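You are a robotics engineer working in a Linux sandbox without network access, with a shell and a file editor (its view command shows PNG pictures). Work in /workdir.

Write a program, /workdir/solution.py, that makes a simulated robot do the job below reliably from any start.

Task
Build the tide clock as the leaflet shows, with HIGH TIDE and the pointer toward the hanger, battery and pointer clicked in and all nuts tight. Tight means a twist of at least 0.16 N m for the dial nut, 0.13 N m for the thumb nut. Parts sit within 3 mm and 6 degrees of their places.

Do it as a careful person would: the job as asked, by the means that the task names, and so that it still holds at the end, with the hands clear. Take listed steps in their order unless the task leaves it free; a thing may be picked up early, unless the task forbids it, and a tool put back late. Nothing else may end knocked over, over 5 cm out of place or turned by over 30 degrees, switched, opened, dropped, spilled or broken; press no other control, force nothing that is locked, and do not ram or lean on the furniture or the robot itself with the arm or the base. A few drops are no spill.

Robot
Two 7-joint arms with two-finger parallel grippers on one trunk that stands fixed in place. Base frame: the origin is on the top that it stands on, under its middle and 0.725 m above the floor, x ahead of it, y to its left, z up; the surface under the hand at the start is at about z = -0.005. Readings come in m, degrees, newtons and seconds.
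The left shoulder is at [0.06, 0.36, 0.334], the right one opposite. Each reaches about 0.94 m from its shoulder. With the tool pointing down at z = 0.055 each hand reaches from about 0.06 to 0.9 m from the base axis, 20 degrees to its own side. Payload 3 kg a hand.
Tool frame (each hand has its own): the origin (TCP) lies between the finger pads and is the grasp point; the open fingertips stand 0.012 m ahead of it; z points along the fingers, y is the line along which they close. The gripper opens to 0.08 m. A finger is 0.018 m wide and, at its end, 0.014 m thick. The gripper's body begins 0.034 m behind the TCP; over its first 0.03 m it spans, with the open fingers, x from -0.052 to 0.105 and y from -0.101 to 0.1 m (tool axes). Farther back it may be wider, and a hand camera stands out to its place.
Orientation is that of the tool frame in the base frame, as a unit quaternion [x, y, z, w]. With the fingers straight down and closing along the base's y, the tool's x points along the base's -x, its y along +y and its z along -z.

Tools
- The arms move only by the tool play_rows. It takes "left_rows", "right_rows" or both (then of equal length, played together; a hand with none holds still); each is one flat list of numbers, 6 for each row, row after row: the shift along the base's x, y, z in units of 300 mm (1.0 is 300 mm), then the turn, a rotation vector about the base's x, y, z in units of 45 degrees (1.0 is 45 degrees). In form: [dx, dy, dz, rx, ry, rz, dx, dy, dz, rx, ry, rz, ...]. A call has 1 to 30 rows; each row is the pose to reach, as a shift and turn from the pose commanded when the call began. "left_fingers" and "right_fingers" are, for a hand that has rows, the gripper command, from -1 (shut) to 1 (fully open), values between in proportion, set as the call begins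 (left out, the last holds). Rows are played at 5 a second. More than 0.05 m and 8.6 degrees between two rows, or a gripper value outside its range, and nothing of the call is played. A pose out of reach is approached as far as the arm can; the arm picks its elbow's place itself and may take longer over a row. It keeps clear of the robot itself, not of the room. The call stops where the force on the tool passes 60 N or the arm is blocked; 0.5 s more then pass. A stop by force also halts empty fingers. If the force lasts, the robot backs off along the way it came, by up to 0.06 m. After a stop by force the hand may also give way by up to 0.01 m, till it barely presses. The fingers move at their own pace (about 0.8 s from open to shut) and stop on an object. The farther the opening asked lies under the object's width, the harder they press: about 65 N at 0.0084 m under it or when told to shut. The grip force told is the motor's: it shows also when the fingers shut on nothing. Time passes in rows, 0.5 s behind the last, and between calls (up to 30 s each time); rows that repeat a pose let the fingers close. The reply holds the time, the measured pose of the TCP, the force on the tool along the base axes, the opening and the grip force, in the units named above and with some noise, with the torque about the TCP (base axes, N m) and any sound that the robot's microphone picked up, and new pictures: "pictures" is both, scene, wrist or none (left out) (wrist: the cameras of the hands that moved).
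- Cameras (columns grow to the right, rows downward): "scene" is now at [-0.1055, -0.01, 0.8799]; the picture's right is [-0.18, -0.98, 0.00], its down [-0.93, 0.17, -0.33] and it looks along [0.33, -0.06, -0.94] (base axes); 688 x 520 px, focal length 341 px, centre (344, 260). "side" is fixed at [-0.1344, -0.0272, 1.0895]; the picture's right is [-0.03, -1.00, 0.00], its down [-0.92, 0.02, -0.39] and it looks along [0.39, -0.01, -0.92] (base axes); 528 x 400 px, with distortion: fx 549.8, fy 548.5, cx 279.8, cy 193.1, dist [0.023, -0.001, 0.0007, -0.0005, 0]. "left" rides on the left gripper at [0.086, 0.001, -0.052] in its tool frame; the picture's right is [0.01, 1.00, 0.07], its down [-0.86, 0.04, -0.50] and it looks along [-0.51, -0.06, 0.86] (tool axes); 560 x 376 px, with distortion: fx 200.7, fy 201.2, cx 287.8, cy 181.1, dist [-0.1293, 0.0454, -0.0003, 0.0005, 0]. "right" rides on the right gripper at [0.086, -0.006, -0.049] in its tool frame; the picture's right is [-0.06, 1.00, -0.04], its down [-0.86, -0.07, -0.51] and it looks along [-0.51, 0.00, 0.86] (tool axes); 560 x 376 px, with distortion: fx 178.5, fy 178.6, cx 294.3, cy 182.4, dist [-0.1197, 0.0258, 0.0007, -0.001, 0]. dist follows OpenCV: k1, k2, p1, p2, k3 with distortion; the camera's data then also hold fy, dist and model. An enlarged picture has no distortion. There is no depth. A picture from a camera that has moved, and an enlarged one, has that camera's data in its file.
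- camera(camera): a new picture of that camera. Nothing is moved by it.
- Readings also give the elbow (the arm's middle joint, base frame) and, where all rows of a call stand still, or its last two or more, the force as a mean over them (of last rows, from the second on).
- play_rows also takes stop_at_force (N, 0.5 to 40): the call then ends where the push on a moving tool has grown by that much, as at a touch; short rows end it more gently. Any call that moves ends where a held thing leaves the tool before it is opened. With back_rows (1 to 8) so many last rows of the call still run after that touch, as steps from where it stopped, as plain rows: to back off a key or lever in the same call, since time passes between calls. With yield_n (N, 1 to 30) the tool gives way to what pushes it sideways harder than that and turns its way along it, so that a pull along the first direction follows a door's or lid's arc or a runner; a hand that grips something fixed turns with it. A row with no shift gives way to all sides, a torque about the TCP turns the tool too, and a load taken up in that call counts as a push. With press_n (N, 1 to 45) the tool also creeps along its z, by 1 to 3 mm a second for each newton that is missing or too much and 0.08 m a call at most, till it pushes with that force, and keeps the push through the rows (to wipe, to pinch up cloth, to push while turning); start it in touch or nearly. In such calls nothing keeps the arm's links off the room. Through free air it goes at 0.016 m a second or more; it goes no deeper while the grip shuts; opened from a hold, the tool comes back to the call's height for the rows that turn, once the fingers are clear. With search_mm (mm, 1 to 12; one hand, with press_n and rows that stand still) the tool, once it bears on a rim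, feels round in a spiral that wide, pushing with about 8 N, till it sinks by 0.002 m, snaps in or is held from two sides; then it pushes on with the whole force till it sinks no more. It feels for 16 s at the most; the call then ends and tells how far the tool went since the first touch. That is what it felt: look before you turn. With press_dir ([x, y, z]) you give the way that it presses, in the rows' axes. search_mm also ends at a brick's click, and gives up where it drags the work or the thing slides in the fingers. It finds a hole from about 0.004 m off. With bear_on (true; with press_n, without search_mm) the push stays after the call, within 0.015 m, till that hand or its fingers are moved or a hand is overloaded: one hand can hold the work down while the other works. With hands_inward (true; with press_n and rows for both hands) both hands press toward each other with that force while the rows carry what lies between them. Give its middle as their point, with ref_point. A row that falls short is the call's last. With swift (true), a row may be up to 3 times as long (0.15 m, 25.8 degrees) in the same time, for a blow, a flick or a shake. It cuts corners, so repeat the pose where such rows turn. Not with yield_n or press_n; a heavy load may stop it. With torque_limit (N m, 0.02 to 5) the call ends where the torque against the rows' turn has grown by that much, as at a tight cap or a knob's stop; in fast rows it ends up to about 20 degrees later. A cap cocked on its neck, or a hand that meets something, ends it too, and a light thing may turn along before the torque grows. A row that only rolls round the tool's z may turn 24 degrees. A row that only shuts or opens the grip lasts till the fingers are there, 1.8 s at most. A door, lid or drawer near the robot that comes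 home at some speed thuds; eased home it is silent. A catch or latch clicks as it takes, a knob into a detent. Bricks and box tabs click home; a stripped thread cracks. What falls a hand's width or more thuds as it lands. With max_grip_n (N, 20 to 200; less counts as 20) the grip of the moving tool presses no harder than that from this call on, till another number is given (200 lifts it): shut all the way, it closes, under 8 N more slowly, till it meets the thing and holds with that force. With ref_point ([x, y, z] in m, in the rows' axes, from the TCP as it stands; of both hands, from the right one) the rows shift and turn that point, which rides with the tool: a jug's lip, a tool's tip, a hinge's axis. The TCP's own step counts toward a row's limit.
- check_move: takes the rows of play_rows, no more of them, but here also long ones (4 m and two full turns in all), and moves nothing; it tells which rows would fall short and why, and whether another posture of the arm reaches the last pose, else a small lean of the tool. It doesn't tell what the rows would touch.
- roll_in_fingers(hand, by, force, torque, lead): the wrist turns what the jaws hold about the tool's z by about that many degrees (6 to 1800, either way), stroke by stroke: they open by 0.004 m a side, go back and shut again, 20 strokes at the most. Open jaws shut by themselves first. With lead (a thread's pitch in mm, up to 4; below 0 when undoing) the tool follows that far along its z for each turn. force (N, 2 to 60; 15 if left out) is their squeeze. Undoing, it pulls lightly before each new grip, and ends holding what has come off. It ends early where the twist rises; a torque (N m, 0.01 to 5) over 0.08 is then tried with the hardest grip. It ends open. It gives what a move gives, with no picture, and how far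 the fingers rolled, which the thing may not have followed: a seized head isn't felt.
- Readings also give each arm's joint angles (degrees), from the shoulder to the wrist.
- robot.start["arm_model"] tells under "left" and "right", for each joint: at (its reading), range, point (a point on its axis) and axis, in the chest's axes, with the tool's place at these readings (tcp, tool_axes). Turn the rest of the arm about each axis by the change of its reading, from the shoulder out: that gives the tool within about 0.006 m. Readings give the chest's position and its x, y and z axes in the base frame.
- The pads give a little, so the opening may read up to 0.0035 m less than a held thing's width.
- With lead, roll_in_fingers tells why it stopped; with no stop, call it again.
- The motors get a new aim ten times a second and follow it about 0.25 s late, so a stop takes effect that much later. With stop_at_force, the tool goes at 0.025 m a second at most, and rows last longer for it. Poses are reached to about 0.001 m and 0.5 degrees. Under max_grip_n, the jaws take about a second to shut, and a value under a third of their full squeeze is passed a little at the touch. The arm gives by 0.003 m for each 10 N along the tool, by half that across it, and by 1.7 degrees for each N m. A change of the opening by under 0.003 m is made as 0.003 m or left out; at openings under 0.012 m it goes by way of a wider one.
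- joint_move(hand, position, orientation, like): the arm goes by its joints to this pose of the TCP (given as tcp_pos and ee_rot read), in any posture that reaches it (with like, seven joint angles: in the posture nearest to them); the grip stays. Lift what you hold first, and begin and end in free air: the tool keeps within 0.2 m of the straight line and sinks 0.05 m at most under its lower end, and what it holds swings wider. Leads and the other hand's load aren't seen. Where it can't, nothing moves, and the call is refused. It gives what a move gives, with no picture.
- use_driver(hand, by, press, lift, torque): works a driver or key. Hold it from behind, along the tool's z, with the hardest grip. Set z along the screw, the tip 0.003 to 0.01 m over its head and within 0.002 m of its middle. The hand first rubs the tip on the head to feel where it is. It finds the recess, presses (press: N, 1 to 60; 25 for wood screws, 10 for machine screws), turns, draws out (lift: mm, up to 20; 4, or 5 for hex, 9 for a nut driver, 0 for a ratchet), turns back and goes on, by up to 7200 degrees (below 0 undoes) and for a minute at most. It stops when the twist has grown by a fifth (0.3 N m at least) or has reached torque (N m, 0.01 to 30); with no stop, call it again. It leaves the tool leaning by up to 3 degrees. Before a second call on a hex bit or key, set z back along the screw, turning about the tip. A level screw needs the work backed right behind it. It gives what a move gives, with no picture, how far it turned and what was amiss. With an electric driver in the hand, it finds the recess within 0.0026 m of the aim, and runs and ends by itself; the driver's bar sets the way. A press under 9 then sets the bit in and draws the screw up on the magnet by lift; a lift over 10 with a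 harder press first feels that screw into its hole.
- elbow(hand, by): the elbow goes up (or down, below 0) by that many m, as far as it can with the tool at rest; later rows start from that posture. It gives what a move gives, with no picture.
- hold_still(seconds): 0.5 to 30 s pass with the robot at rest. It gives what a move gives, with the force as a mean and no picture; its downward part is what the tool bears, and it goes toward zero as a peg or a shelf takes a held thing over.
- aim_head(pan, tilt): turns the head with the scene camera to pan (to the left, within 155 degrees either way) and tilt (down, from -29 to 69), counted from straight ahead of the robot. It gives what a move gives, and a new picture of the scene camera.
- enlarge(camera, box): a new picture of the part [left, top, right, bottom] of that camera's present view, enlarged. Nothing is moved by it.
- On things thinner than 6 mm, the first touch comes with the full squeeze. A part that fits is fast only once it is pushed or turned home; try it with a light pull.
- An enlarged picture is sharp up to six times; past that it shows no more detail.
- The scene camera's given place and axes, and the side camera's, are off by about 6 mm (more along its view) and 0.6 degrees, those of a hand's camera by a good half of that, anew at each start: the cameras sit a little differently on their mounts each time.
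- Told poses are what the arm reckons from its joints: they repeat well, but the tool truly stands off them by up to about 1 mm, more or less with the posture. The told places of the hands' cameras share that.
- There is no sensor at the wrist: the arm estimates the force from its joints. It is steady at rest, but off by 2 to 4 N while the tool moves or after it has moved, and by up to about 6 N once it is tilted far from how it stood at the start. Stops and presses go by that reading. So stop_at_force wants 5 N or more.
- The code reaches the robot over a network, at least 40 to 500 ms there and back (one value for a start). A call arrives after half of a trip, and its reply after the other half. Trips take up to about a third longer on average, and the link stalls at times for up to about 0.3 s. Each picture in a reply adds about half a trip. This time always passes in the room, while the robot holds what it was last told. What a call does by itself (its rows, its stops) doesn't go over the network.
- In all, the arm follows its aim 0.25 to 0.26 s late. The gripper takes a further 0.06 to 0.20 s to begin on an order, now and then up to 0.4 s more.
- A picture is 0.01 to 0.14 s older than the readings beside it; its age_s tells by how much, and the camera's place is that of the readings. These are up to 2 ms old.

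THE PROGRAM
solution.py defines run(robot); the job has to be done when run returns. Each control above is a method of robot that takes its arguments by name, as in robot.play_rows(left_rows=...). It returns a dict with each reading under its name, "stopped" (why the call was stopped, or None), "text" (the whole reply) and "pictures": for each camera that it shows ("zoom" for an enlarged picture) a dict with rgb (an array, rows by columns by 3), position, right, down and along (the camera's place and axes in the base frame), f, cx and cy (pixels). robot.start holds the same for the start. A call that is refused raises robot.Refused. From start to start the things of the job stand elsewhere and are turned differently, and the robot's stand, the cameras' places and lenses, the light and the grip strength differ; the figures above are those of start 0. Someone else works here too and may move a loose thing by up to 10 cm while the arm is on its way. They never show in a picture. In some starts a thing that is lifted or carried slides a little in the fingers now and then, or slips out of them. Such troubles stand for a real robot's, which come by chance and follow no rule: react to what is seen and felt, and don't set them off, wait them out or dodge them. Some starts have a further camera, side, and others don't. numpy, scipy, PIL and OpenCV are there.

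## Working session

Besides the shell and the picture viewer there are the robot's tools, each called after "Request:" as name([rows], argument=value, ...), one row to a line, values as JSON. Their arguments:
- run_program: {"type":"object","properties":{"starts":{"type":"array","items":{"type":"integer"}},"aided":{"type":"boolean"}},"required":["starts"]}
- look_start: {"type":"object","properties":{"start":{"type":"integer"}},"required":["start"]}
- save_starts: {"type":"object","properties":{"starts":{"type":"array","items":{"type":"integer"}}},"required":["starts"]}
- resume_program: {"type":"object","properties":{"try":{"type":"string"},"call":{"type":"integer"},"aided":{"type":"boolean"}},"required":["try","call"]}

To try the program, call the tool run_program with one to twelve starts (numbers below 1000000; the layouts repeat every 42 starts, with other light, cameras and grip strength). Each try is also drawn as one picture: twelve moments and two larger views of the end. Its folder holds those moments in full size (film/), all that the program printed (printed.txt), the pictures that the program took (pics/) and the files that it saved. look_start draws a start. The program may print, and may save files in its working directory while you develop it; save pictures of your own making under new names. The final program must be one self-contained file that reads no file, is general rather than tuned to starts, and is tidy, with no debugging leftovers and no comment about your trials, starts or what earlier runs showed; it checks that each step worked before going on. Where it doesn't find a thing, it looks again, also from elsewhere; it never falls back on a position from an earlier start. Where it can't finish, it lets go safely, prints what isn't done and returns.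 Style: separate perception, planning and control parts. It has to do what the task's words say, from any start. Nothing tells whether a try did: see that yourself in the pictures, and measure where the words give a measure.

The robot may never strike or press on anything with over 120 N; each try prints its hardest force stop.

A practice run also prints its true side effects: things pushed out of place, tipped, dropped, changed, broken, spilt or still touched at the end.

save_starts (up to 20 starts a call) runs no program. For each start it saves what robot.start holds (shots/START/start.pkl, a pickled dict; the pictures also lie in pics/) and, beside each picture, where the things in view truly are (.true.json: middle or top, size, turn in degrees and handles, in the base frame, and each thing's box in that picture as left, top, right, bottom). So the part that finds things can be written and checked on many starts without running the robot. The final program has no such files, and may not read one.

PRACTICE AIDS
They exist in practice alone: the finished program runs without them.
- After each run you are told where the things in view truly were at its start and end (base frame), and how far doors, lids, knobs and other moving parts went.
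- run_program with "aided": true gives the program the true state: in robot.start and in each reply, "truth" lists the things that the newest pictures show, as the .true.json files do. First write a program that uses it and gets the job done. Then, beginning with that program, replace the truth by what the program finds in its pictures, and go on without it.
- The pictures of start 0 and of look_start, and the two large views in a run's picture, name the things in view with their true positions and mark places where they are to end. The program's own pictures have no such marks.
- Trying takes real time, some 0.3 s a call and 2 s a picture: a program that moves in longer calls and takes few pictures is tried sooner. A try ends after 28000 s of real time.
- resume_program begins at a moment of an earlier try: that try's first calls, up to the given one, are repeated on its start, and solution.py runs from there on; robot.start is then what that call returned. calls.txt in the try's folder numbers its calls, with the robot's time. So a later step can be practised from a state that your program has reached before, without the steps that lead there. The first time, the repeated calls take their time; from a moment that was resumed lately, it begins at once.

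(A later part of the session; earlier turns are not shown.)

```bash
cd /workdir && wc -l src/*.py && cat src/a_head.py src/b_shape.py src/c_models.py
```

```text
   108 src/a_head.py
   178 src/b_shape.py
   258 src/c_models.py
   200 src/d_fit.py
   204 src/e_spot.py
   238 src/g_room.py
   165 src/h_plan.py
   228 src/k_arm.py
   262 src/m_look.py
   104 src/n_screw.py
   264 src/p_job.py
  2209 total
"""Builds the tide clock: movement, battery, dial, dial nut, pointer, ring and two thumb nuts.

The file has five parts: geometry, part models, perception, planning, and control with the job.
Lengths are in metres, except in the part models, which are drawn in millimetres at nominal size.
"""
import itertools
import math
from dataclasses import dataclass, field, replace
from functools import cached_property, lru_cache

import cv2
import numpy as np
from scipy.spatial.transform import Rotation

MM = 0.001
HANDS = ("left", "right")
UP = np.array([0.0, 0.0, 1.0])


# ======================================================================================
# Geometry
# ======================================================================================

def vec(*values):
    return np.array(values, float)


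def unit(v):
    return v / np.maximum(np.linalg.norm(v, axis=-1, keepdims=True), 1e-12)


def wrap(angle, period=360.0):
    return (angle + period / 2) % period - period / 2


def turn(rotvec):
    """Rotation matrix of a rotation vector in degrees."""
    return cv2.Rodrigues(np.radians(np.asarray(rotvec, float)))[0]


def turn_between(start, end):
    """Rotation vector in degrees, in base axes, that takes one orientation to another."""
    return Rotation.from_matrix(end @ start.T).as_rotvec(degrees=True)


def heading(angle):
    return vec(math.cos(math.radians(angle)), math.sin(math.radians(angle)), 0)


def bearing(v):
    return math.degrees(math.atan2(v[1], v[0]))


def flat_distance(a, b):
    return math.hypot(a[0] - b[0], a[1] - b[1])


def pointing_down(yaw, pitch=0.0):
    """Tool orientation with its x axis at a heading, then pitched about the closing line."""
    return turn((0, 0, yaw)) @ np.diag([1.0, -1.0, -1.0]) @ turn((0, pitch, 0))


@dataclass
class Pose:
    p: np.ndarray
    R: np.ndarray = field(default_factory=lambda: np.eye(3))

    @staticmethod
    def upright(p, yaw=0.0):
        return Pose(np.array(p, float), turn((0, 0, yaw)))

    @property
    def yaw(self):
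        return bearing(self.R[:, 0])

    @property
    def tilt(self):
        return math.degrees(math.acos(np.clip(self.R[2, 2], -1, 1)))

    def __matmul__(self, other):
        return Pose(self.p + self.R @ other.p, self.R @ other.R)

    def inverse(self):
        return Pose(-self.R.T @ self.p, self.R.T)

    def apply(self, points):
        return np.asarray(points, float) @ self.R.T + self.p

    def local(self, points):
        return (np.asarray(points, float) - self.p) @ self.R

    def shifted(self, offset):
        return Pose(self.p + offset, self.R)

    def raised(self, height):
        return self.shifted(UP * height)

    def at_height(self, z):
        return self.raised(z - self.p[2])

    def nudged(self, step):
        """Shifted by step[:3] and turned about its own origin by step[3:6], in base axes."""
        return Pose(self.p + step[:3], turn(step[3:6]) @ self.R)

    def toward(self, other, share):
        return self.nudged(share * np.r_[other.p - self.p, turn_between(self.R, other.R)])


# ======================================================================================
# Part models
# ======================================================================================

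def around(radius, z, count=12):
    a = (np.arange(count) + 0.5) * 2 * np.pi / count
    return np.c_[radius * np.cos(a), radius * np.sin(a), np.full(count, z)]


def lattice(xs, ys, zs):
    return np.stack(np.meshgrid(xs, ys, zs, indexing="ij"), axis=-1).reshape(-1, 3).astype(float)


class Shape:
    """The drawing of a thing: samples of its edges and round outlines, of its colours, and its solids.

    Telling edges are the few that set the thing apart from a turned or a similar one.
    """

    def __init__(self):
        self.points = np.zeros((0, 3))
        self.tangents = np.zeros((0, 3))
        self.offsets = np.zeros(0)
        self.telling = np.zeros(0, bool)
        self.tubes = []
        self.boxes = []
        self.paints = []

    def _add(self, points, tangents, offset, telling):
        self.points = np.vstack([self.points, points])
        self.tangents = np.vstack([self.tangents, np.broadcast_to(tangents, points.shape)])
        self.offsets = np.r_[self.offsets, np.broadcast_to(offset, len(points))]
        self.telling = np.r_[self.telling, np.broadcast_to(telling, len(points))]
        return self

    def circle(self, radius, z, count, at=(0, 0), telling=False):
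        return self._add(around(radius, z, count) + (*at, 0), np.cross(UP, around(1, 0, count)), 0.0, telling)

    def hoop(self, radius, centre, count):
        """A circle about the x axis."""
        spokes = np.roll(around(1, 0, count), 1, axis=1)
        return self._add(radius * spokes + centre, np.cross((1, 0, 0), spokes), 0.0, False)

    def line(self, a, b, count, offset=0.0, telling=False):
        a, b = vec(*a), vec(*b)
        return self._add(a + np.outer((np.arange(count) + 0.5) / count, b - a), unit(b - a), offset, telling)

    def rod(self, a, b, radius, count, telling=False):
        """Both flanks of a cylinder, which lie wherever the line of sight grazes it."""
        return self.line(a, b, count, radius, telling).line(a, b, count, -radius, telling)

    def ball(self, radius, z, count):
        """The outline of a ball on the z axis."""
        return self._add(np.tile(UP * z, (count, 1)), around(1, 0, count), radius, False)

    def tube(self, inner, outer, low, high, at=(0, 0)):
        self.tubes.append((at[0], at[1], inner, outer, low, high))
        return self

    def box(self, corner, opposite):
        self.boxes.append((np.minimum(corner, opposite), np.maximum(corner, opposite)))
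        return self

    def paint(self, colour, *points):
        """Notes where a colour shows. The first two paints of a shape must hold however it is turned."""
        self.paints.append((colour, np.vstack(points)))
        return self

    def join(self, other, offset=(0, 0, 0), yaw=0.0):
        """Takes in the solids and, as plain ones, the edges of another shape, which may be turned by a few degrees."""
        pose, (x, y, z) = Pose.upright(offset, yaw), offset
        self.tubes += [(a + x, b + y, inner, outer, low + z, high + z) for a, b, inner, outer, low, high in other.tubes]
        self.boxes += [(low + offset, high + offset) for low, high in other.boxes]
        return self._add(pose.apply(other.points), other.tangents @ pose.R.T, other.offsets, False)

    def outline(self, eye):
        return self.points + unit(np.cross(self.tangents, eye - self.points)) * self.offsets[:, None]

    @cached_property
    def radius(self):
        return max([math.hypot(a, b) + outer for a, b, _, outer, _, _ in self.tubes]
                   + [math.hypot(*np.maximum(-low, high)[:2]) for low, high in self.boxes])

    @cached_property
    def height(self):
        return max([tube[5] for tube in self.tubes] + [high[2] for _, high in self.boxes])

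    @cached_property
    def chunks(self):
        """The solids as the corners of convex pieces."""
        pieces = [lattice(*zip(low, high)) for low, high in self.boxes]
        for a, b, inner, outer, low, high in self.tubes:
            rims = np.array([around(r, z, 24) + (a, b, 0) for r in (inner, outer) for z in (low, high)])
            pieces += [rims[:, [k - 1, k]] for k in range(24)] if inner else [rims]
        return [piece.reshape(-1, 3) for piece in pieces]

    def distance(self, points, horizon):
        """A lower bound of each point's distance from the solids, below 0 inside; rough beyond the horizon."""
        result = np.maximum(np.hypot(points[..., 0], points[..., 1]) - self.radius, points[..., 2] - self.height)
        near = result < horizon
        if near.any():
            x, y, z = points[near].T
            gaps = []
            for a, b, inner, outer, low, high in self.tubes:
                r = np.hypot(x - a, y - b)
                gaps.append(np.max([r - outer, inner - r if inner else r - outer, low - z, z - high], axis=0))
            for low, high in self.boxes:
                gaps.append(np.max([low[0] - x, x - high[0], low[1] - y, y - high[1], low[2] - z, z - high[2]], axis=0))
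            result[near] = np.min(gaps, axis=0)
        return result

    def hides(self, points, eye):
        """Which points have a solid between them and the eye."""
        ray = eye - points
        ray = np.where(np.abs(ray) < 1e-9, 1e-9, ray)
        start = 0.8 / np.linalg.norm(ray, axis=1)
        hidden = np.zeros(len(points), bool)
        for low, high in self.boxes:
            a, b = (low - points) / ray, (high - points) / ray
            hidden |= np.maximum(np.minimum(a, b).max(axis=1), start) < np.minimum(np.maximum(a, b).min(axis=1), 1)
        square = (ray[:, :2] ** 2).sum(axis=1)
        for x, y, inner, outer, low, high in self.tubes:
            nearest = (((x, y) - points[:, :2]) * ray[:, :2]).sum(axis=1) / square
            miss = ((points[:, :2] - (x, y) + nearest[:, None] * ray[:, :2]) ** 2).sum(axis=1)
            bore, whole = (np.sqrt(np.maximum(radius ** 2 - miss, 0) / square) for radius in (inner, outer))
            a, b = (low - points[:, 2]) / ray[:, 2], (high - points[:, 2]) / ray[:, 2]
            enters = np.max([np.minimum(a, b), nearest - whole, start], axis=0)
            leaves = np.minimum(np.minimum(np.maximum(a, b), nearest + whole), 1)
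            hidden |= (enters < leaves) & ((enters < nearest - bore) | (leaves > nearest + bore))
        return hidden


@dataclass(eq=False)
class Body:
    """A shape at a place in the room; size is its scale against the nominal drawing."""
    shape: Shape
    pose: Pose
    size: float = 1.0

    def to_room(self, points):
        return self.pose.apply(np.asarray(points, float) * (self.size * MM))

    def to_drawing(self, points):
        return self.pose.local(points) / (self.size * MM)

    def distance(self, points, horizon=0.04):
        return self.shape.distance(self.to_drawing(points), horizon / MM) * (self.size * MM)

    @property
    def edges(self):
        return self.to_room(self.shape.points)

    @property
    def radius(self):
        return self.shape.radius * self.size * MM

    @property
    def top(self):
        return self.pose.p[2] + self.shape.height * self.size * MM

    def at(self, pose):
        return Body(self.shape, pose, self.size)

    def nudged(self, step, pivot=None):
        """Shifted by step[:3], turned by step[3:6] about a point or else its origin, and grown by step[6]."""
        lever = np.zeros(3) if pivot is None else self.pose.p - pivot
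        return Body(self.shape, self.pose.nudged(step).shifted(turn(step[3:6]) @ lever - lever), self.size + step[6])

    def swung(self, angle, pivot=None, axis=UP):
        return self.nudged(np.r_[0, 0, 0, angle * axis, 0], pivot)

    def shifted(self, offset):
        return self.at(self.pose.shifted(offset))

    def at_height(self, z):
        return self.at(self.pose.at_height(z))


SIDES = (-1, 1)
STUD_X = 69.0


def draw_case():
    shape = Shape().tube(55.8, 78, 0, 33).tube(55.8, 80, 0, 31).tube(0, 80, 0, 6).box((-12, 78, 0), (12, 122, 6.5))
    shape.circle(80, 31, 72).circle(55.8, 33, 72)
    shape.circle(3.6, 6.7, 12, (0, 110), telling=True).line((-11, 122, 6.7), (11, 122, 6.7), 6, telling=True)
    for a in SIDES:
        stud = (a * STUD_X, 0)
        shape.rod((*stud, 36), (*stud, 64), 2.95, 14, telling=True).circle(2.05, 66, 10, stud).tube(0, 2.6, 33, 65.5, stud)
        shape.line((a * 12, 82, 6.7), (a * 12, 121, 6.7), 12, telling=True)
        for b, edge in itertools.product(SIDES, (29.5, 32.5)):
            shape.line((a * 17, b * edge - 4, 10.7), (a * 28.5, b * edge - 4, 10.7), 3)
            shape.line((a * edge, b * 17 - 4, 10.7), (a * edge, b * 28.5 - 4, 10.7), 3)
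    return (shape.paint("warm", around(60, 33), around(76, 33)).paint("table", around(100, 15, 16))
            .paint("not table", around(35, 33)).paint("brass", lattice((-8, 8), (98, 107, 117), 6.7))
            .paint("not table", lattice((-8, 8), (98, 107, 117), 6.7)))


def draw_movement():
    shape = Shape().box((-28.3, -32.3, 0), (28.3, 24.3, 10.4))
    shape.tube(0, 7.8, 0, 26.3).rod((0, 0, 12), (0, 0, 25), 8.1, 6).circle(8.1, 26.3, 24)
    shape.tube(0, 3.7, 0, 37.2).rod((0, 0, 27), (0, 0, 37), 4, 10, telling=True).circle(4, 26.4, 16, telling=True)
    shape.tube(0, 1.7, 0, 47).rod((0, 0, 39), (0, 0, 47), 2, 8, telling=True).circle(2, 38.5, 12, telling=True)
    for a in SIDES:
        for z in (0.3, 10.5):
            shape.line((a * 28.6, -31, z), (a * 28.6, 23, z), 14).line((-27, a * 28.6 - 4, z), (27, a * 28.6 - 4, z), 14)
        shape.box((a * 26, -26.8, 10), (a * 28.3, -15.2, 19.9))
        for x in (25.8, 28.5):
            shape.line((a * x, -26, 20), (a * x, -16, 20), 6)
        for b in SIDES:
            shape.line((a * 26.2, b * 6 - 21, 20), (a * 27.8, b * 6 - 21, 20), 2)
            shape.box((a * 14, b * 7.4 - 21, 10), (a * 20, b * 10.3 - 21, 18))
    return (shape.paint("dark", around(21, 10)).paint("table", around(50, 5, 16))
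            .paint("dark", lattice((-23, 23), (-29, 21), 10))
            .paint("not dark", lattice((-35, 35), (-8, 12), 5), lattice((-16, 16), (-40, 31), 5))
            .paint("brass", lattice(0, 0, (28, 31, 34))).paint("bright", lattice((-27, 27), (-24, -21, -18), 19.5)))


def draw_battery():
    shape = Shape().rod((-24, 0, 7), (24, 0, 7), 7, 24)
    for x in (-25, 11, 25):
        shape.hoop(7, (x, 0, 7), 28)
    for wide, high in ((6.3, 2.5), (4.8, 4.8), (2.5, 6.3)):
        shape.box((-24.8, -wide, 7 - high), (24.8, wide, 7 + high))
    return (shape.paint("blue", around(3.5, 7, 6)).paint("table", around(34, 7))
            .paint("blue", lattice((-21, -14, -7, 6), (-4, 4), 7)).paint("not blue", lattice((-32, 19), (-3, 3), 7))
            .paint("not table", lattice((17, 20), (-3, 0, 3), 7)))


def draw_dial():
    shape = Shape().tube(60, 63, 0, 12).tube(4.2, 63, 0, 3)
    shape.circle(63, 12, 72).circle(60, 12, 72).circle(63, 0, 36).circle(4.2, 3, 16)
    for a in SIDES:
        shape.line((a * 7, 0, 3), (a * 46, 0, 3), 14, telling=True)
    half = lattice((-36, -24, 24, 36), (3, 16, 21), 3)
    return (shape.paint("pale", around(30, 6), around(55, 9)).paint("table", around(74, 6, 16))
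            .paint("cream", half).paint("sky", half * (1, -1, 1)))


def draw_nut(radius, face, height, hole, colour):
    shape = Shape().tube(hole, radius - 0.5, 0, height - 0.5).rod((0, 0, 1), (0, 0, height - 1.5), radius, 8)
    shape.circle(face, height, 36).circle(hole, height, 24).circle(radius, 0.3, 24)
    return shape.paint(colour, around((hole + face) / 2, height)).paint("table", around(radius + 7, height / 2, 16))


def draw_pointer():
    shape = Shape().tube(0, 6.2, 0, 8).tube(0, 5, 0, 10.5).tube(0, 2, 0, 12.7)
    shape.box((-2.7, -17.7, 0.2), (2.7, 36, 1.5)).box((-0.3, 36, 0.2), (0.3, 50, 1.5))
    shape.rod((0, 0, 1), (0, 0, 6), 6.5, 8).circle(6.5, 0.2, 24).ball(6.5, 6.9, 32)
    for z in (0.1, 1.7):
        shape.line((-3, -18, z), (3, -18, z), 4)
        for a in SIDES:
            shape.line((a * 3, 8, z), (a * 3, 35.7, z), 10).line((a * 3, 35.7, z), (0, 52, z), 6)
            shape.line((a * 2.7, -7, z), (a * 4, -18, z), 4)
    return (shape.paint("dark", around(3.5, 5, 6)).paint("not dark", around(14, 5, 16))
            .paint("dark", lattice(0, (-14, 14, 22, 30, 38), 1))
            .paint("not dark", lattice((-7, 7), (20, 30, 40), 1), lattice(0, (-26, -34), 1)))


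def draw_ring():
    shape = Shape().tube(58.2, 77.8, 11, 18.9).tube(56.1, 79.8, 11, 16.8).tube(64, 79.8, 0, 16.8)
    shape.circle(79.9, 16.8, 72).circle(78, 19, 36).circle(79.9, 0, 36)
    shape.circle(56, 16.9, 72).circle(58, 19, 36).circle(56, 11, 36)
    for a in SIDES:
        shape.circle(3.4, 19, 16, (a * STUD_X, 0), telling=True)
    return (shape.paint("brass", around(59, 18), around(76, 18)).paint("table", around(92, 10, 16))
            .paint("table", around(44, 15)).paint("not brass", lattice((-STUD_X, STUD_X), (-1, 1), 19)))


def draw_rest():
    """The little cradle in which the battery or the pointer may lie, along x."""
    shape = Shape().box((-14, -15, 0), (14, 15, 6))
    for a in SIDES:
        shape.box((-14, a * 6.7, 6), (14, a * 12, 9))
        shape.line((a * 14, -14, 6), (a * 14, 14, 6), 10).line((a * 14, -14, 0.3), (a * 14, 14, 0.3), 10)
        for y, z in ((15, 0.3), (15, 6), (12, 9), (6.7, 9)):
            shape.line((-13, a * y, z), (13, a * y, z), 10)
    return (shape.paint("warm", around(10, 8)).paint("table", around(27, 4, 16))
            .paint("warm", lattice((-12, 0, 12), (-10, 10), 9)).paint("table", lattice((-10, 0, 10), (-20, 20), 4)))


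def draw_leaflet():
    """A board that leans back along +y."""
    shape = Shape()
    corners = [(-210, -96, 2), (210, -96, 2), (210, 92, 265), (-210, 92, 265)]
    for a, b in zip(corners, corners[1:] + corners[:1]):
        shape.line(a, b, 40)
    for share in np.arange(1, 21) / 20:
        shape.box((-209, 188 * share - 94, 0), (209, 97, 263 * share))
    xs = np.linspace(-195, 195, 9)
    return (shape.paint("not table", lattice(xs, -88, 12), lattice((-195, 195), -70, 38))
            .paint("table", lattice(xs, -110, 0)).paint("table", lattice((-226, 226), (-85, -70), 20)))


def draw_post():
    """The post that carries the head."""
    return Shape().tube(0, 50, -15, 55).box((-65, -24, 92), (66, 24, 124)).tube(0, 28, 0, 380, (-20, 0))


def draw_trunk():
    """The post and the feet of the arms, as far as they hide the table."""
    shape = draw_post()
    for a in SIDES:
        shape.box((-110, a * 250, -15), (140, a * 470, 0)).box((-90, a * 270, 0), (90, a * 450, 50))
        shape.tube(0, 72, 0, 140, (60, a * 360)).tube(0, 58, 0, 380, (60, a * 360))
    return shape


def draw_column():
    """The room round an arm's foot and shoulder that the robot keeps its hands out of."""
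    shape = Shape().tube(0, 96, -15, 146).tube(0, 66, 0, 400)
    for y in (-86, -43, 43, 86):
        shape.tube(0, 54, 290, 390, (0, y))
    return shape


def draw_walls(depth, width):
    """The walls behind and beside a table, about the table's middle."""
    shape = Shape().box((depth / 2, -2000, -100), (2000, 2000, 2000))
    for a in SIDES:
        shape.box((-2000, a * (width / 2 + 140), -100), (2000, a * 2000, 2000))
    return shape


@lru_cache(maxsize=None)
def draw_fingers(opening):
    """The fingers in the tool frame, at an opening in whole millimetres."""
    shape, half = Shape(), opening / 2
    for a in SIDES:
        shape.box((-9, a * half, -9), (9, a * (half + 14), 12))
        shape.box((-10, a * (half + 6), -21), (10, a * (half + 22), -9))
        shape.box((-10.5, a * (half + 12), -34), (10.5, a * (half + 31), -21))
    return shape


def draw_palm():
    """The gripper's body with its camera, in the tool frame."""
    return (Shape().box((-22, -102, -100), (22, 102, -34)).box((-32, -102, -100), (32, 102, -60))
            .box((-53, -45, -110), (-22, 45, -50)).box((22, -24, -100), (110, 24, -42)))


@dataclass(frozen=True)
class Grip:
    """A way to hold a part, in its drawing: the spot between the fingertips, the width there, and the tool's turn."""
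    spot: tuple
    width: float
    yaw: float
    cost: float = 0.0
    pitch: float = 0.0


def grips_all_round(tips, width):
    return [Grip((0, 0, tips), width, yaw) for yaw in range(0, 360, 15)]


def grips_on_wall(radius, tips, width):
    """Grips across a round wall; those far from the studs are best."""
    return [Grip((*(radius * heading(angle))[:2], tips), width, angle + 90 * a, 0.6 * abs(heading(angle)[0]))
            for angle in range(0, 360, 15) for a in SIDES]


@dataclass(eq=False)
class Kind:
    """A kind of thing. It looks the same after a turn by symmetry (0 if it is round), and lies at one of the heights.

    The grips are fit for putting it into the clock, the spare grips only for moving it about the table.
    """
    name: str
    shape: Shape
    symmetry: float
    grips: list = field(default_factory=list)
    spare_grips: list = field(default_factory=list)
    heights: tuple = (0,)


@dataclass(eq=False)
class Thing:
    """One thing of a kind, where it was last seen, and how sure that sighting was."""
    kind: Kind
    body: Body
    score: float = 1.0


@dataclass(eq=False)
class Seat:
    """Where a part belongs, in the case's drawing.

    On its way down its foot may first meet something at the height entry. Below the height inside it has found
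    its way in, and it comes to rest at about landing, from where it is pressed or screwed home.
    A part on the shaft follows the movement's play in the case. It is put in turned by lead, if a nut will drag it back.
    """
    name: str
    kind: Kind
    place: tuple
    entry: float
    inside: float
    landing: float
    on_shaft: bool = False
    lead: float = 0.0


REST_FLOOR = 6.0
CASE = Kind("case", draw_case(), 360)
RING = Kind("ring", draw_ring(), 180, grips_on_wall(67.5, 4.5, 23.6))
DIAL = Kind("dial", draw_dial(), 360, grips_on_wall(61.5, 5, 3))
MOVEMENT = Kind("movement", draw_movement(), 360, grips_all_round(28, 8))
BATTERY = Kind("battery", draw_battery(), 360, [Grip((18.8 * a, 0, 4), 14, yaw) for a in SIDES for yaw in (0, 180)],
               [Grip((0, 0, 4), 50 if yaw % 180 else 14, yaw) for yaw in range(0, 360, 90)], (0, REST_FLOOR))
POINTER = Kind("pointer", draw_pointer(), 360, [Grip((0, 0, 4), 12.5, yaw) for yaw in (90, 270)],
               grips_all_round(4, 12.5), (0, REST_FLOOR))
THUMB_NUT = Kind("thumb nut", draw_nut(10.3, 9.8, 13, 3.25, "brass"), 0, grips_all_round(6, 20))
DIAL_NUT = Kind("dial nut", draw_nut(9.2, 8.45, 8.5, 4.28, "steel"), 0, grips_all_round(2.5, 17.5))
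REST = Kind("rest", draw_rest(), 180)
KINDS = (RING, DIAL, MOVEMENT, BATTERY, POINTER, THUMB_NUT, DIAL_NUT, REST)

SEATS = (
    Seat("movement", MOVEMENT, (0, 0, 6), 10.7, 8.7, 6.5),
    Seat("battery", BATTERY, (0, -21, 17.4), 27, 25, 22, on_shaft=True),
    Seat("dial", DIAL, (0, 0, 33), 54, 38, 33, on_shaft=True, lead=1.5),
    Seat("dial nut", DIAL_NUT, (0, 0, 36), 54, 47, 41.5, on_shaft=True),
    Seat("pointer", POINTER, (0, 0, 46.2), 54, 51, 47, on_shaft=True),
    Seat("ring", RING, (0, 0, 34), 66, 39, 34),
    Seat("first thumb nut", THUMB_NUT, (STUD_X, 0, 53), 66, 64.5, 58.5),
    Seat("second thumb nut", THUMB_NUT, (-STUD_X, 0, 53), 66, 64.5, 58.5),
)
RIM_HEIGHT, PLAY = 33.0, 1.2
LEAFLET = draw_leaflet()
TABLE_SIZE = (0.83, 1.25)
NOMINAL_LEVEL = -0.005
PALM = draw_palm()
ORIGIN = Pose(np.zeros(3))
POST, TRUNK = Body(draw_post(), ORIGIN), Body(draw_trunk(), ORIGIN)
SHOULDERS = {"left": vec(0.06, 0.36, 0.334), "right": vec(0.06, -0.36, 0.334)}
COLUMNS = {hand: Body(draw_column(), Pose(SHOULDERS[hand]).at_height(0)) for hand in HANDS}
```

```bash
cd /workdir && cat src/d_fit.py src/e_spot.py
```

```text
# ======================================================================================
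# Perception: fitting a model's edges to pictures
# ======================================================================================

def camera_pose(picture):
    axes = np.c_[picture["right"], picture["down"], picture["along"]]
    return Pose(vec(*picture["position"]), Rotation.from_matrix(axes).as_matrix())


class View:
    """An undistorted picture with its camera.

    error is the camera's offset from its told place, and screens are bodies that ride before its lens.
    """

    def __init__(self, picture, error, screens=()):
        self.screens = screens
        self.rgb = np.ascontiguousarray(picture["rgb"])
        self.told = camera_pose(picture)
        self.focal = float(picture["f"])
        self.centre = vec(picture["cx"], picture["cy"]) - 0.5
        self.smooth = cv2.GaussianBlur(self.rgb.astype(np.float32), (0, 0), 0.8)
        self.correct(error)

    def correct(self, error):
        self.pose = self.told @ Pose(error[:3], turn(error[3:]))

    def project(self, points):
        local = self.pose.local(points)
        return local[..., :2] / np.maximum(local[..., 2:], 1e-3) * self.focal + self.centre

    def pixels_per_metre(self, points):
        return self.focal / np.maximum(self.pose.local(points)[..., 2], 1e-3)

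    def shows(self, pixels, border=2):
        rows, columns = self.rgb.shape[:2]
        return ((pixels[..., 0] >= border) & (pixels[..., 0] < columns - 1 - border)
                & (pixels[..., 1] >= border) & (pixels[..., 1] < rows - 1 - border))

    def sample(self, pixels):
        grid = pixels.reshape(len(pixels), -1, 2).astype(np.float32)
        colours = cv2.remap(self.smooth, grid, None, cv2.INTER_LINEAR, borderMode=cv2.BORDER_REPLICATE)
        return colours.reshape(pixels.shape[:-1] + (3,))

    def slide(self, body, z):
        """A body moved along the line of sight until it stands at height z."""
        ray = body.pose.p - self.pose.p
        return body.shifted(ray * (z - body.pose.p[2]) / ray[2])

    def sees(self, points, bodies):
        """Which points lie in the picture and behind none of the bodies."""
        free = self.shows(self.project(points))
        for body in (*self.screens, *bodies):
            free &= ~body.shape.hides(body.to_drawing(points), body.to_drawing(self.pose.p))
        return free


def contrast(before, after):
    """Step between two colours against their brightness; a change of hue counts more than a shadow."""
    step = after - before
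    grey = step.mean(axis=-1)
    tint = step - grey[..., None]
    return np.sqrt(grey ** 2 + 2.0 * (tint ** 2).sum(axis=-1)), (before + after).mean(axis=-1) / 2 + 30.0


class Trace:
    """The visible edge samples of a body in one view."""

    def __init__(self, body, view, screens):
        self.view = view
        drawn = body.shape.outline(body.to_drawing(view.pose.p))
        room = body.to_room(drawn)
        self.index = np.flatnonzero(view.sees(room, [body, *screens]))
        self.drawn, room = drawn[self.index], room[self.index]
        self.pixels = view.project(room)
        ahead = room + body.shape.tangents[self.index] @ body.pose.R.T * 1e-4
        self.along = unit(view.project(ahead) - self.pixels)
        self.across = self.along[:, ::-1] * (1, -1)
        self.density = view.pixels_per_metre(room)

    def shift(self, body):
        """How far each sample moves across its edge, in pixels, with the body at another place."""
        return ((self.view.project(body.to_room(self.drawn)) - self.pixels) * self.across).sum(axis=1)

    def support(self, pixels, width):
        """Mean evidence of edges for each set of sample places in pixels (sets by samples by 2)."""
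        def strength(direction):
            step, level = contrast(self.view.sample(pixels - direction * width),
                                   self.view.sample(pixels + direction * width))
            return step / level
        evidence = np.maximum(strength(self.across) - strength(self.along), 0)
        return (evidence / (evidence + 0.12) * self.view.shows(pixels)).mean(axis=1)

    def nearest_edges(self, reach):
        """Offset in pixels from each sample to its likeliest edge within reach, and the trust in it."""
        spread = np.maximum(reach * self.density, 1.0)[:, None]
        half = int(min(2.5 * spread.max(), 45)) + 3
        steps = np.arange(-half, half + 1)
        line = self.pixels[:, None] + self.across[:, None] * steps[:, None]
        profile = np.mean([self.view.sample(line + self.along[:, None] * k) for k in (-3, -1.5, 0, 1.5, 3)], axis=0)
        slope, level = contrast(profile[:, :-2], profile[:, 2:])
        left, middle, right = slope[:, :-2], slope[:, 1:-1], slope[:, 2:]
        peak = (middle >= left) & (middle > right) & self.view.shows(line[:, 2:-2])
        place = steps[2:-2] + 0.5 * (right - left) / np.maximum(2 * middle - left - right, 1e-6) * peak
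        strength = (middle / level[:, 1:-1]) ** 2
        clear = peak * strength / (strength + 0.07 ** 2)
        trust = clear * np.exp(-0.5 * (place / spread) ** 2)
        best = (np.arange(len(trust)), (trust * strength ** 0.15).argmax(axis=1))
        return place[best], trust[best]


@dataclass
class Fit:
    body: Body
    camera_error: np.ndarray
    telling: np.ndarray
    trust: np.ndarray

    def score(self):
        """Share of the visible edge samples that the pictures bear out; less if the telling ones are missing."""
        if len(self.trust) < 4:
            return 0.0
        telling = self.trust[self.telling]
        return float(min(self.trust.mean(), 2 * telling.mean()) if len(telling) > 12 else self.trust.mean())


def search(body, view, span, turns=(0,), screens=(), cells=10):
    """The place within span in the level plane, and among some turns, where most edges are met."""
    ticks = np.linspace(-span, span, 2 * cells + 1)
    shifts = np.array([(x, y, 0) for x in ticks for y in ticks])
    best, found = -1.0, body
    for angle in turns:
        turned = body.swung(angle)
        trace = Trace(turned, view, screens)
        if len(trace.index) < 8:
            continue
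        width = max(1.5, 0.8 * span / cells * trace.density.mean())
        support = trace.support(view.project(turned.to_room(trace.drawn) + shifts[:, None]), width)
        if support.max() > best:
            best, found = support.max(), turned.shifted(shifts[support.argmax()])
    return found


def likeliest_turn(body, pivot, angles, view, screens):
    """The turn of a body about an upright line at which most edges are met."""
    def support(angle):
        trace = Trace(body.swung(angle, pivot), view, screens)
        return len(trace.index) and trace.support(trace.pixels[None], max(1.5, 0.8 * MM * trace.density.mean()))[0]
    return max(angles, key=support)


def freedom(xy=0.01, z=0.0, tilt=0.0, yaw=0.0, size=0.0):
    """How far a fit may take a body from the guess (standard deviations)."""
    return vec(xy, xy, z, tilt, tilt, yaw, size)


def fit(body, views, free, screens=(), reach=(1.5, 0.8, 0.4, 0.25), pivot=None, camera=None):
    """Shifts a body, and turns it about a pivot or else its origin, until its edges lie on those of the views.

    camera, as (error, freedom), lets the error shared by the views be solved along with it.
    """
    error, camera_free = camera or (np.zeros(6), np.zeros(6))
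    sigma = np.r_[free, camera_free]
    active = np.flatnonzero(sigma)
    state = np.zeros(13)

    def placed(at):
        if camera:
            for view in views:
                view.correct(error + at[7:])
        return body.nudged(at, pivot)

    for radius in np.repeat(reach, 2) * MM:
        now = placed(state)
        traces = [t for t in (Trace(now, view, screens) for view in views) if len(t.index)]
        if not traces:
            return Fit(now, error, np.zeros(0, bool), np.zeros(0))
        offset, trust = map(np.concatenate, zip(*(t.nearest_edges(radius) for t in traces)))
        noise = np.concatenate([np.maximum(radius * t.density, 1.0) for t in traces])
        slopes = []
        for k in active:
            probe = placed(state + np.eye(13)[k] * sigma[k] * 0.01)
            slopes.append(np.concatenate([t.shift(probe) for t in traces]) / 0.01)
        slopes = np.array(slopes).T
        step = np.zeros(len(active))
        for _ in range(4):
            weight = trust / (noise ** 2 + 4 * (offset - slopes @ step) ** 2)
            step = np.linalg.solve(slopes.T @ (slopes * weight[:, None]) + np.eye(len(active)),
                                   slopes.T @ (weight * offset) - state[active] / sigma[active])
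        state[active] += step * sigma[active]
    telling = np.concatenate([body.shape.telling[t.index] for t in traces])
    return Fit(placed(state), error + state[7:], telling, trust)


def best_fit(guesses, *args, bias=0.0, **options):
    """The best of the fits that begin at some guesses; that of the first guess counts for bias more."""
    fits = [fit(guess, *args, **options) for guess in guesses]
    return max(fits, key=lambda found: found.score() + bias * (found is fits[0]))


# ======================================================================================
# Perception: finding things by their colours
# ======================================================================================

def tones(rgb):
    """Redness, blueness and brightness, as logarithms so that light and colour cast only add to them."""
    log = np.log(rgb + 8.0)
    return np.stack([log[..., 0] - log[..., 1], log[..., 2] - log[..., 1], log.mean(axis=-1)], axis=-1)


def tint_gap(samples, tone):
    return np.linalg.norm((samples - tone)[..., :2], axis=-1)


def main_tone(samples, seed=None):
    """The commonest tone among samples, or the commonest near a seed."""
    tone = np.median(samples, axis=0) if seed is None else seed
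    for reach in (0.15, 0.08, 0.05) if seed is None else (0.08, 0.05):
        near = tint_gap(samples, tone) < reach
        if near.mean() > 0.08:
            tone = np.median(samples[near], axis=0)
    return tone


@dataclass
class Table:
    """The table top, with x pointing at the wall behind it."""
    pose: Pose
    depth: float
    width: float

    def covers(self, points, margin=0.0):
        local = np.abs(self.pose.local(points))
        return (local[..., 0] < self.depth / 2 - margin) & (local[..., 1] < self.width / 2 - margin)

    def places(self, spacing):
        xs, ys = (np.arange(-side / 2, side / 2, spacing) for side in (self.depth, self.width))
        return self.pose.apply(lattice(xs, ys, 0))


def find_table(view, level):
    """The rectangle of the even colour that lies before the robot."""
    xs, ys = np.arange(-0.45, 1.15, 0.005), np.arange(-1.0, 1.0, 0.005)
    plane = lattice(xs, ys, level).reshape(len(xs), len(ys), 3)
    pixels = view.project(plane)
    seen = tones(cv2.GaussianBlur(view.sample(pixels), (0, 0), 0.8))
    middle = (np.abs(plane[..., 0] - 0.3) < 0.2) & (np.abs(plane[..., 1]) < 0.3)
    tone = main_tone(seen[middle])
    outlines = []
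    for tolerance in (0.085, 0.06, 0.04):
        mask = (tint_gap(seen, tone) < tolerance) & (np.abs(seen[..., 2] - tone[2]) < 0.7) & view.shows(pixels)
        mask = cv2.morphologyEx(mask.astype(np.uint8), cv2.MORPH_OPEN, np.ones((3, 3)))
        labels = cv2.connectedComponents(mask, connectivity=4)[1]
        top = (np.bincount(labels[middle], minlength=labels.max() + 1) > 50)[labels] & (labels > 0)
        centre, sides, angle = cv2.minAreaRect(plane[top][:, :2].astype(np.float32))
        depth, width = sides if abs(wrap(angle, 180)) < 45 else sides[::-1]
        yaw = wrap(angle, 90)
        if depth > width:
            depth, width, yaw = width, depth, wrap(yaw + 90, 180)
        outlines.append(Table(Pose.upright((*centre, level), yaw), depth, width))
    return min(outlines, key=lambda table: math.dist((table.depth, table.width), TABLE_SIZE))


def rising(value, edge, width):
    return np.clip((value - edge) / width + 0.5, 0, 1)


def backdrop(seen, tone):
    """The table's tone all over a picture, following slow changes of the light."""
    small = seen[::4, ::4] - tone.astype(np.float32)
    bare = ((tint_gap(small, 0) < 0.08) & (np.abs(small[..., 2]) < 0.7)).astype(np.float32)
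    local = cv2.GaussianBlur(small * bare[..., None], (0, 0), 12) / (cv2.GaussianBlur(bare, (0, 0), 12)[..., None] + 0.03)
    return cv2.resize(local, seen.shape[1::-1]) + tone.astype(np.float32)


class Colours:
    """How far each pixel of a view is of each named colour, judged against the table's tone."""

    def __init__(self, view, tone, screens):
        self.view = view
        seen = tones(view.smooth)
        red, blue, light = np.moveaxis(seen - backdrop(seen, tone), -1, 0)
        black = rising(-light, 0.95, 0.3)
        glare = rising(view.smooth[..., :2].min(axis=-1), 232, 20) * rising(light, 0.25, 0.2)
        thing = np.max([rising(np.hypot(red, blue), 0.09, 0.08), black, glare], axis=0)
        grey = thing * rising(blue, 0.03, 0.1) * rising(-red, -0.38, 0.1) * rising(red, -0.22, 0.1)
        pale = thing * rising(light, 0.2, 0.2) * rising(blue, -0.03, 0.1) * rising(-red, -0.36, 0.1)
        self.maps = {
            "table": 1 - thing, "warm": rising(red, 0.27, 0.12), "pale": pale,
            "brass": np.maximum(rising(red, 0.1, 0.1) * rising(-blue, 0.12, 0.15) * rising(light, -0.6, 0.4), glare),
            "blue": rising(-red, 0.1, 0.12) * rising(blue, 0.18, 0.12),
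            "dark": np.maximum(grey * rising(-light, -0.4, 0.5), black), "bright": rising(light, 0.3, 0.6),
            "cream": pale * rising(red - blue, -0.07, 0.12), "sky": pale * rising(blue - red, 0.07, 0.12),
            "steel": np.maximum(grey * rising(light, -0.3, 0.3), glare),
        }
        self.hidden = np.pad(np.zeros(red[2:, 2:].shape, np.uint8), 1, constant_values=1)
        self.screens = []
        for body in (*view.screens, *screens):
            self.hide(body)

    def hide(self, body):
        """Leaves out the pixels that a known body covers."""
        if body not in self.view.screens:
            self.screens.append(body)
        for chunk in body.shape.chunks:
            corners = body.to_room(chunk)
            if self.view.pose.local(corners)[:, 2].min() > 0.01:
                cv2.fillConvexPoly(self.hidden, cv2.convexHull(self.view.project(corners).round().astype(np.int32)), 1)

    def match(self, paints, places, yaw, size):
        """How well the paints of a shape agree with the picture at each place, from 0 to 1."""
        rows, columns = self.view.rgb.shape[:2]
        product, in_sight = 1.0, 0.0
        for colour, points in paints:
            pixels = self.view.project(places[:, None] + points @ turn((0, 0, yaw)).T * (size * MM))
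            pixels = np.clip(pixels + 0.5, 0, (columns - 1, rows - 1)).astype(int)
            index = pixels[..., 1] * columns + pixels[..., 0]
            share, clear = self.maps[colour.removeprefix("not ")].ravel()[index], self.hidden.ravel()[index] == 0
            share = 1 - share if colour.startswith("not ") else share
            product = product * (((share * clear).sum(axis=1) + 0.01) / (clear.sum(axis=1) + 0.03) * 0.98 + 0.02)
            in_sight = in_sight + clear.mean(axis=1) / len(paints)
        return product ** (1 / len(paints)) * rising(in_sight, 0.45, 0.5)

    def peaks(self, shape, places, size, count):
        """The places where a shape may lie, whichever way it is turned."""
        places = places[self.match(shape.paints[:1], places, 0, size) > 0.35]
        scores = self.match(shape.paints[:2], places, 0, size)
        for _ in range(count):
            if not len(places) or scores.max() < 0.45:
                return
            near = np.linalg.norm(places - places[scores.argmax()], axis=1) < np.clip(shape.radius * MM, 0.016, 0.03)
            yield places[near & (scores > 0.95 * scores.max())].mean(axis=0)
            scores[near] = 0


def patch(centre, span, spacing):
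    ticks = np.arange(-span, span + spacing / 2, spacing)
    return lattice(ticks, ticks, 0) + centre


def examine(kind, colours, place, size):
    """The likeliest pose of a kind of thing near a place on the table, by its colours and then by its edges."""
    view, shape = colours.view, kind.shape
    places = patch(place, 9.6 * MM, 1.6 * MM)
    yaws = np.arange(0, max(kind.symmetry, 1), 3)
    scores = np.array([colours.match(shape.paints, places, yaw, size) for yaw in yaws])
    top, things = scores.max(), []
    while scores.max() >= 0.75 * top:
        best_yaw = yaws[scores.max(axis=1).argmax()]
        aside = wrap(yaws - best_yaw, kind.symmetry or 360)
        turned, placed = np.nonzero((scores >= 0.97 * scores.max()) & (np.abs(aside) < 20)[:, None])
        scores[np.abs(aside) < 70] = -1
        rough = Body(shape, Pose.upright(places[placed].mean(axis=0), best_yaw + aside[turned].mean()), size)
        for height in kind.heights:
            body = search(view.slide(rough, place[2] + height * size * MM), view, 4 * MM,
                          (-6, -3, 0, 3, 6) if kind.symmetry else (0,), colours.screens, cells=6)
            found = fit(body, [view], freedom(yaw=5 * bool(kind.symmetry)), colours.screens, reach=(1.5, 0.8, 0.5))
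            agreement = colours.match(shape.paints, found.body.pose.p[None], found.body.pose.yaw, size)[0]
            things.append(Thing(kind, found.body, agreement * math.sqrt(found.score())))
    return max(things, key=lambda thing: thing.score)


def spot(kind, colours, places, size, count=3):
    """Sightings of a kind of thing among some places on the table."""
    places = places[colours.view.shows(colours.view.project(places))]
    return [examine(kind, colours, place, size) for place in colours.peaks(kind.shape, places, size, count)]


def surest(things, least=0.5):
    return max((thing for thing in things if thing.score >= least), key=lambda thing: thing.score, default=None)


def triangulate(thing, level, from_above, from_aside):
    """The place of a thing that was found in one view, made exact with a second one, and its score in that."""
    guesses = [from_above.slide(thing.body, level + height * thing.body.size * MM) for height in thing.kind.heights]
    body = best_fit(guesses, [from_above, from_aside], freedom(z=1 * MM, yaw=3 * bool(thing.kind.symmetry))).body
    return body, fit(body, [from_aside], freedom(xy=0.2 * MM), reach=(0.4,)).score()


def fit_camera(sightings, views, level, doubt):
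    """Fits a body that stands at a level, give or take doubt, together with the error of the camera that saw it.

    The sightings are the body as it seemed to stand in the first views. Gives None if a view disagrees.
    """
    rows = [np.c_[np.eye(3), -view.told.R] for view, _ in zip(views, sightings)] + [np.diag([0, 0, 3, 0.3, 0.3, 0.2])]
    goals = [body.pose.p for body in sightings] + [vec(0, 0, 3 * level, 0, 0, 0)]
    x, y, _, *shift = np.linalg.lstsq(np.vstack(rows), np.concatenate(goals), rcond=None)[0]
    body = sightings[0].at(Pose(vec(x, y, level), sightings[0].pose.R))
    found = fit(body, views, freedom(z=doubt, yaw=3, size=0.02), reach=(5, 3, 2, 1.2, 0.7, 0.4),
                camera=(np.r_[shift, 0, 0, 0], vec(0.004, 0.004, 0.006, 0.4, 0.4, 0.4)))
    worst = min(fit(found.body, [view], freedom(xy=0.2 * MM), reach=(0.6,)).score() for view in views)
    return found if worst > 0.45 else None


def find_leaflet(colours, table):
    """The leaflet, which stands near the middle of the table's far edge."""
    places = table.pose.apply(lattice(table.depth / 2 - np.arange(0.05, 0.24, 0.008), np.arange(-0.3, 0.3, 0.008), 0))
    trials = [(colours.match(LEAFLET.paints, places, yaw, size), yaw, size)
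              for yaw in table.pose.yaw - 90 + np.arange(-12, 13, 2) for size in (0.92, 0.96, 1.0, 1.04, 1.08)]
    scores, yaw, size = max(trials, key=lambda trial: trial[0].max())
    rough = Body(LEAFLET, Pose.upright(places[scores.argmax()], yaw), size)
    return fit(rough, [colours.view], freedom(yaw=3, size=0.03), reach=(8, 5, 3)).body
```

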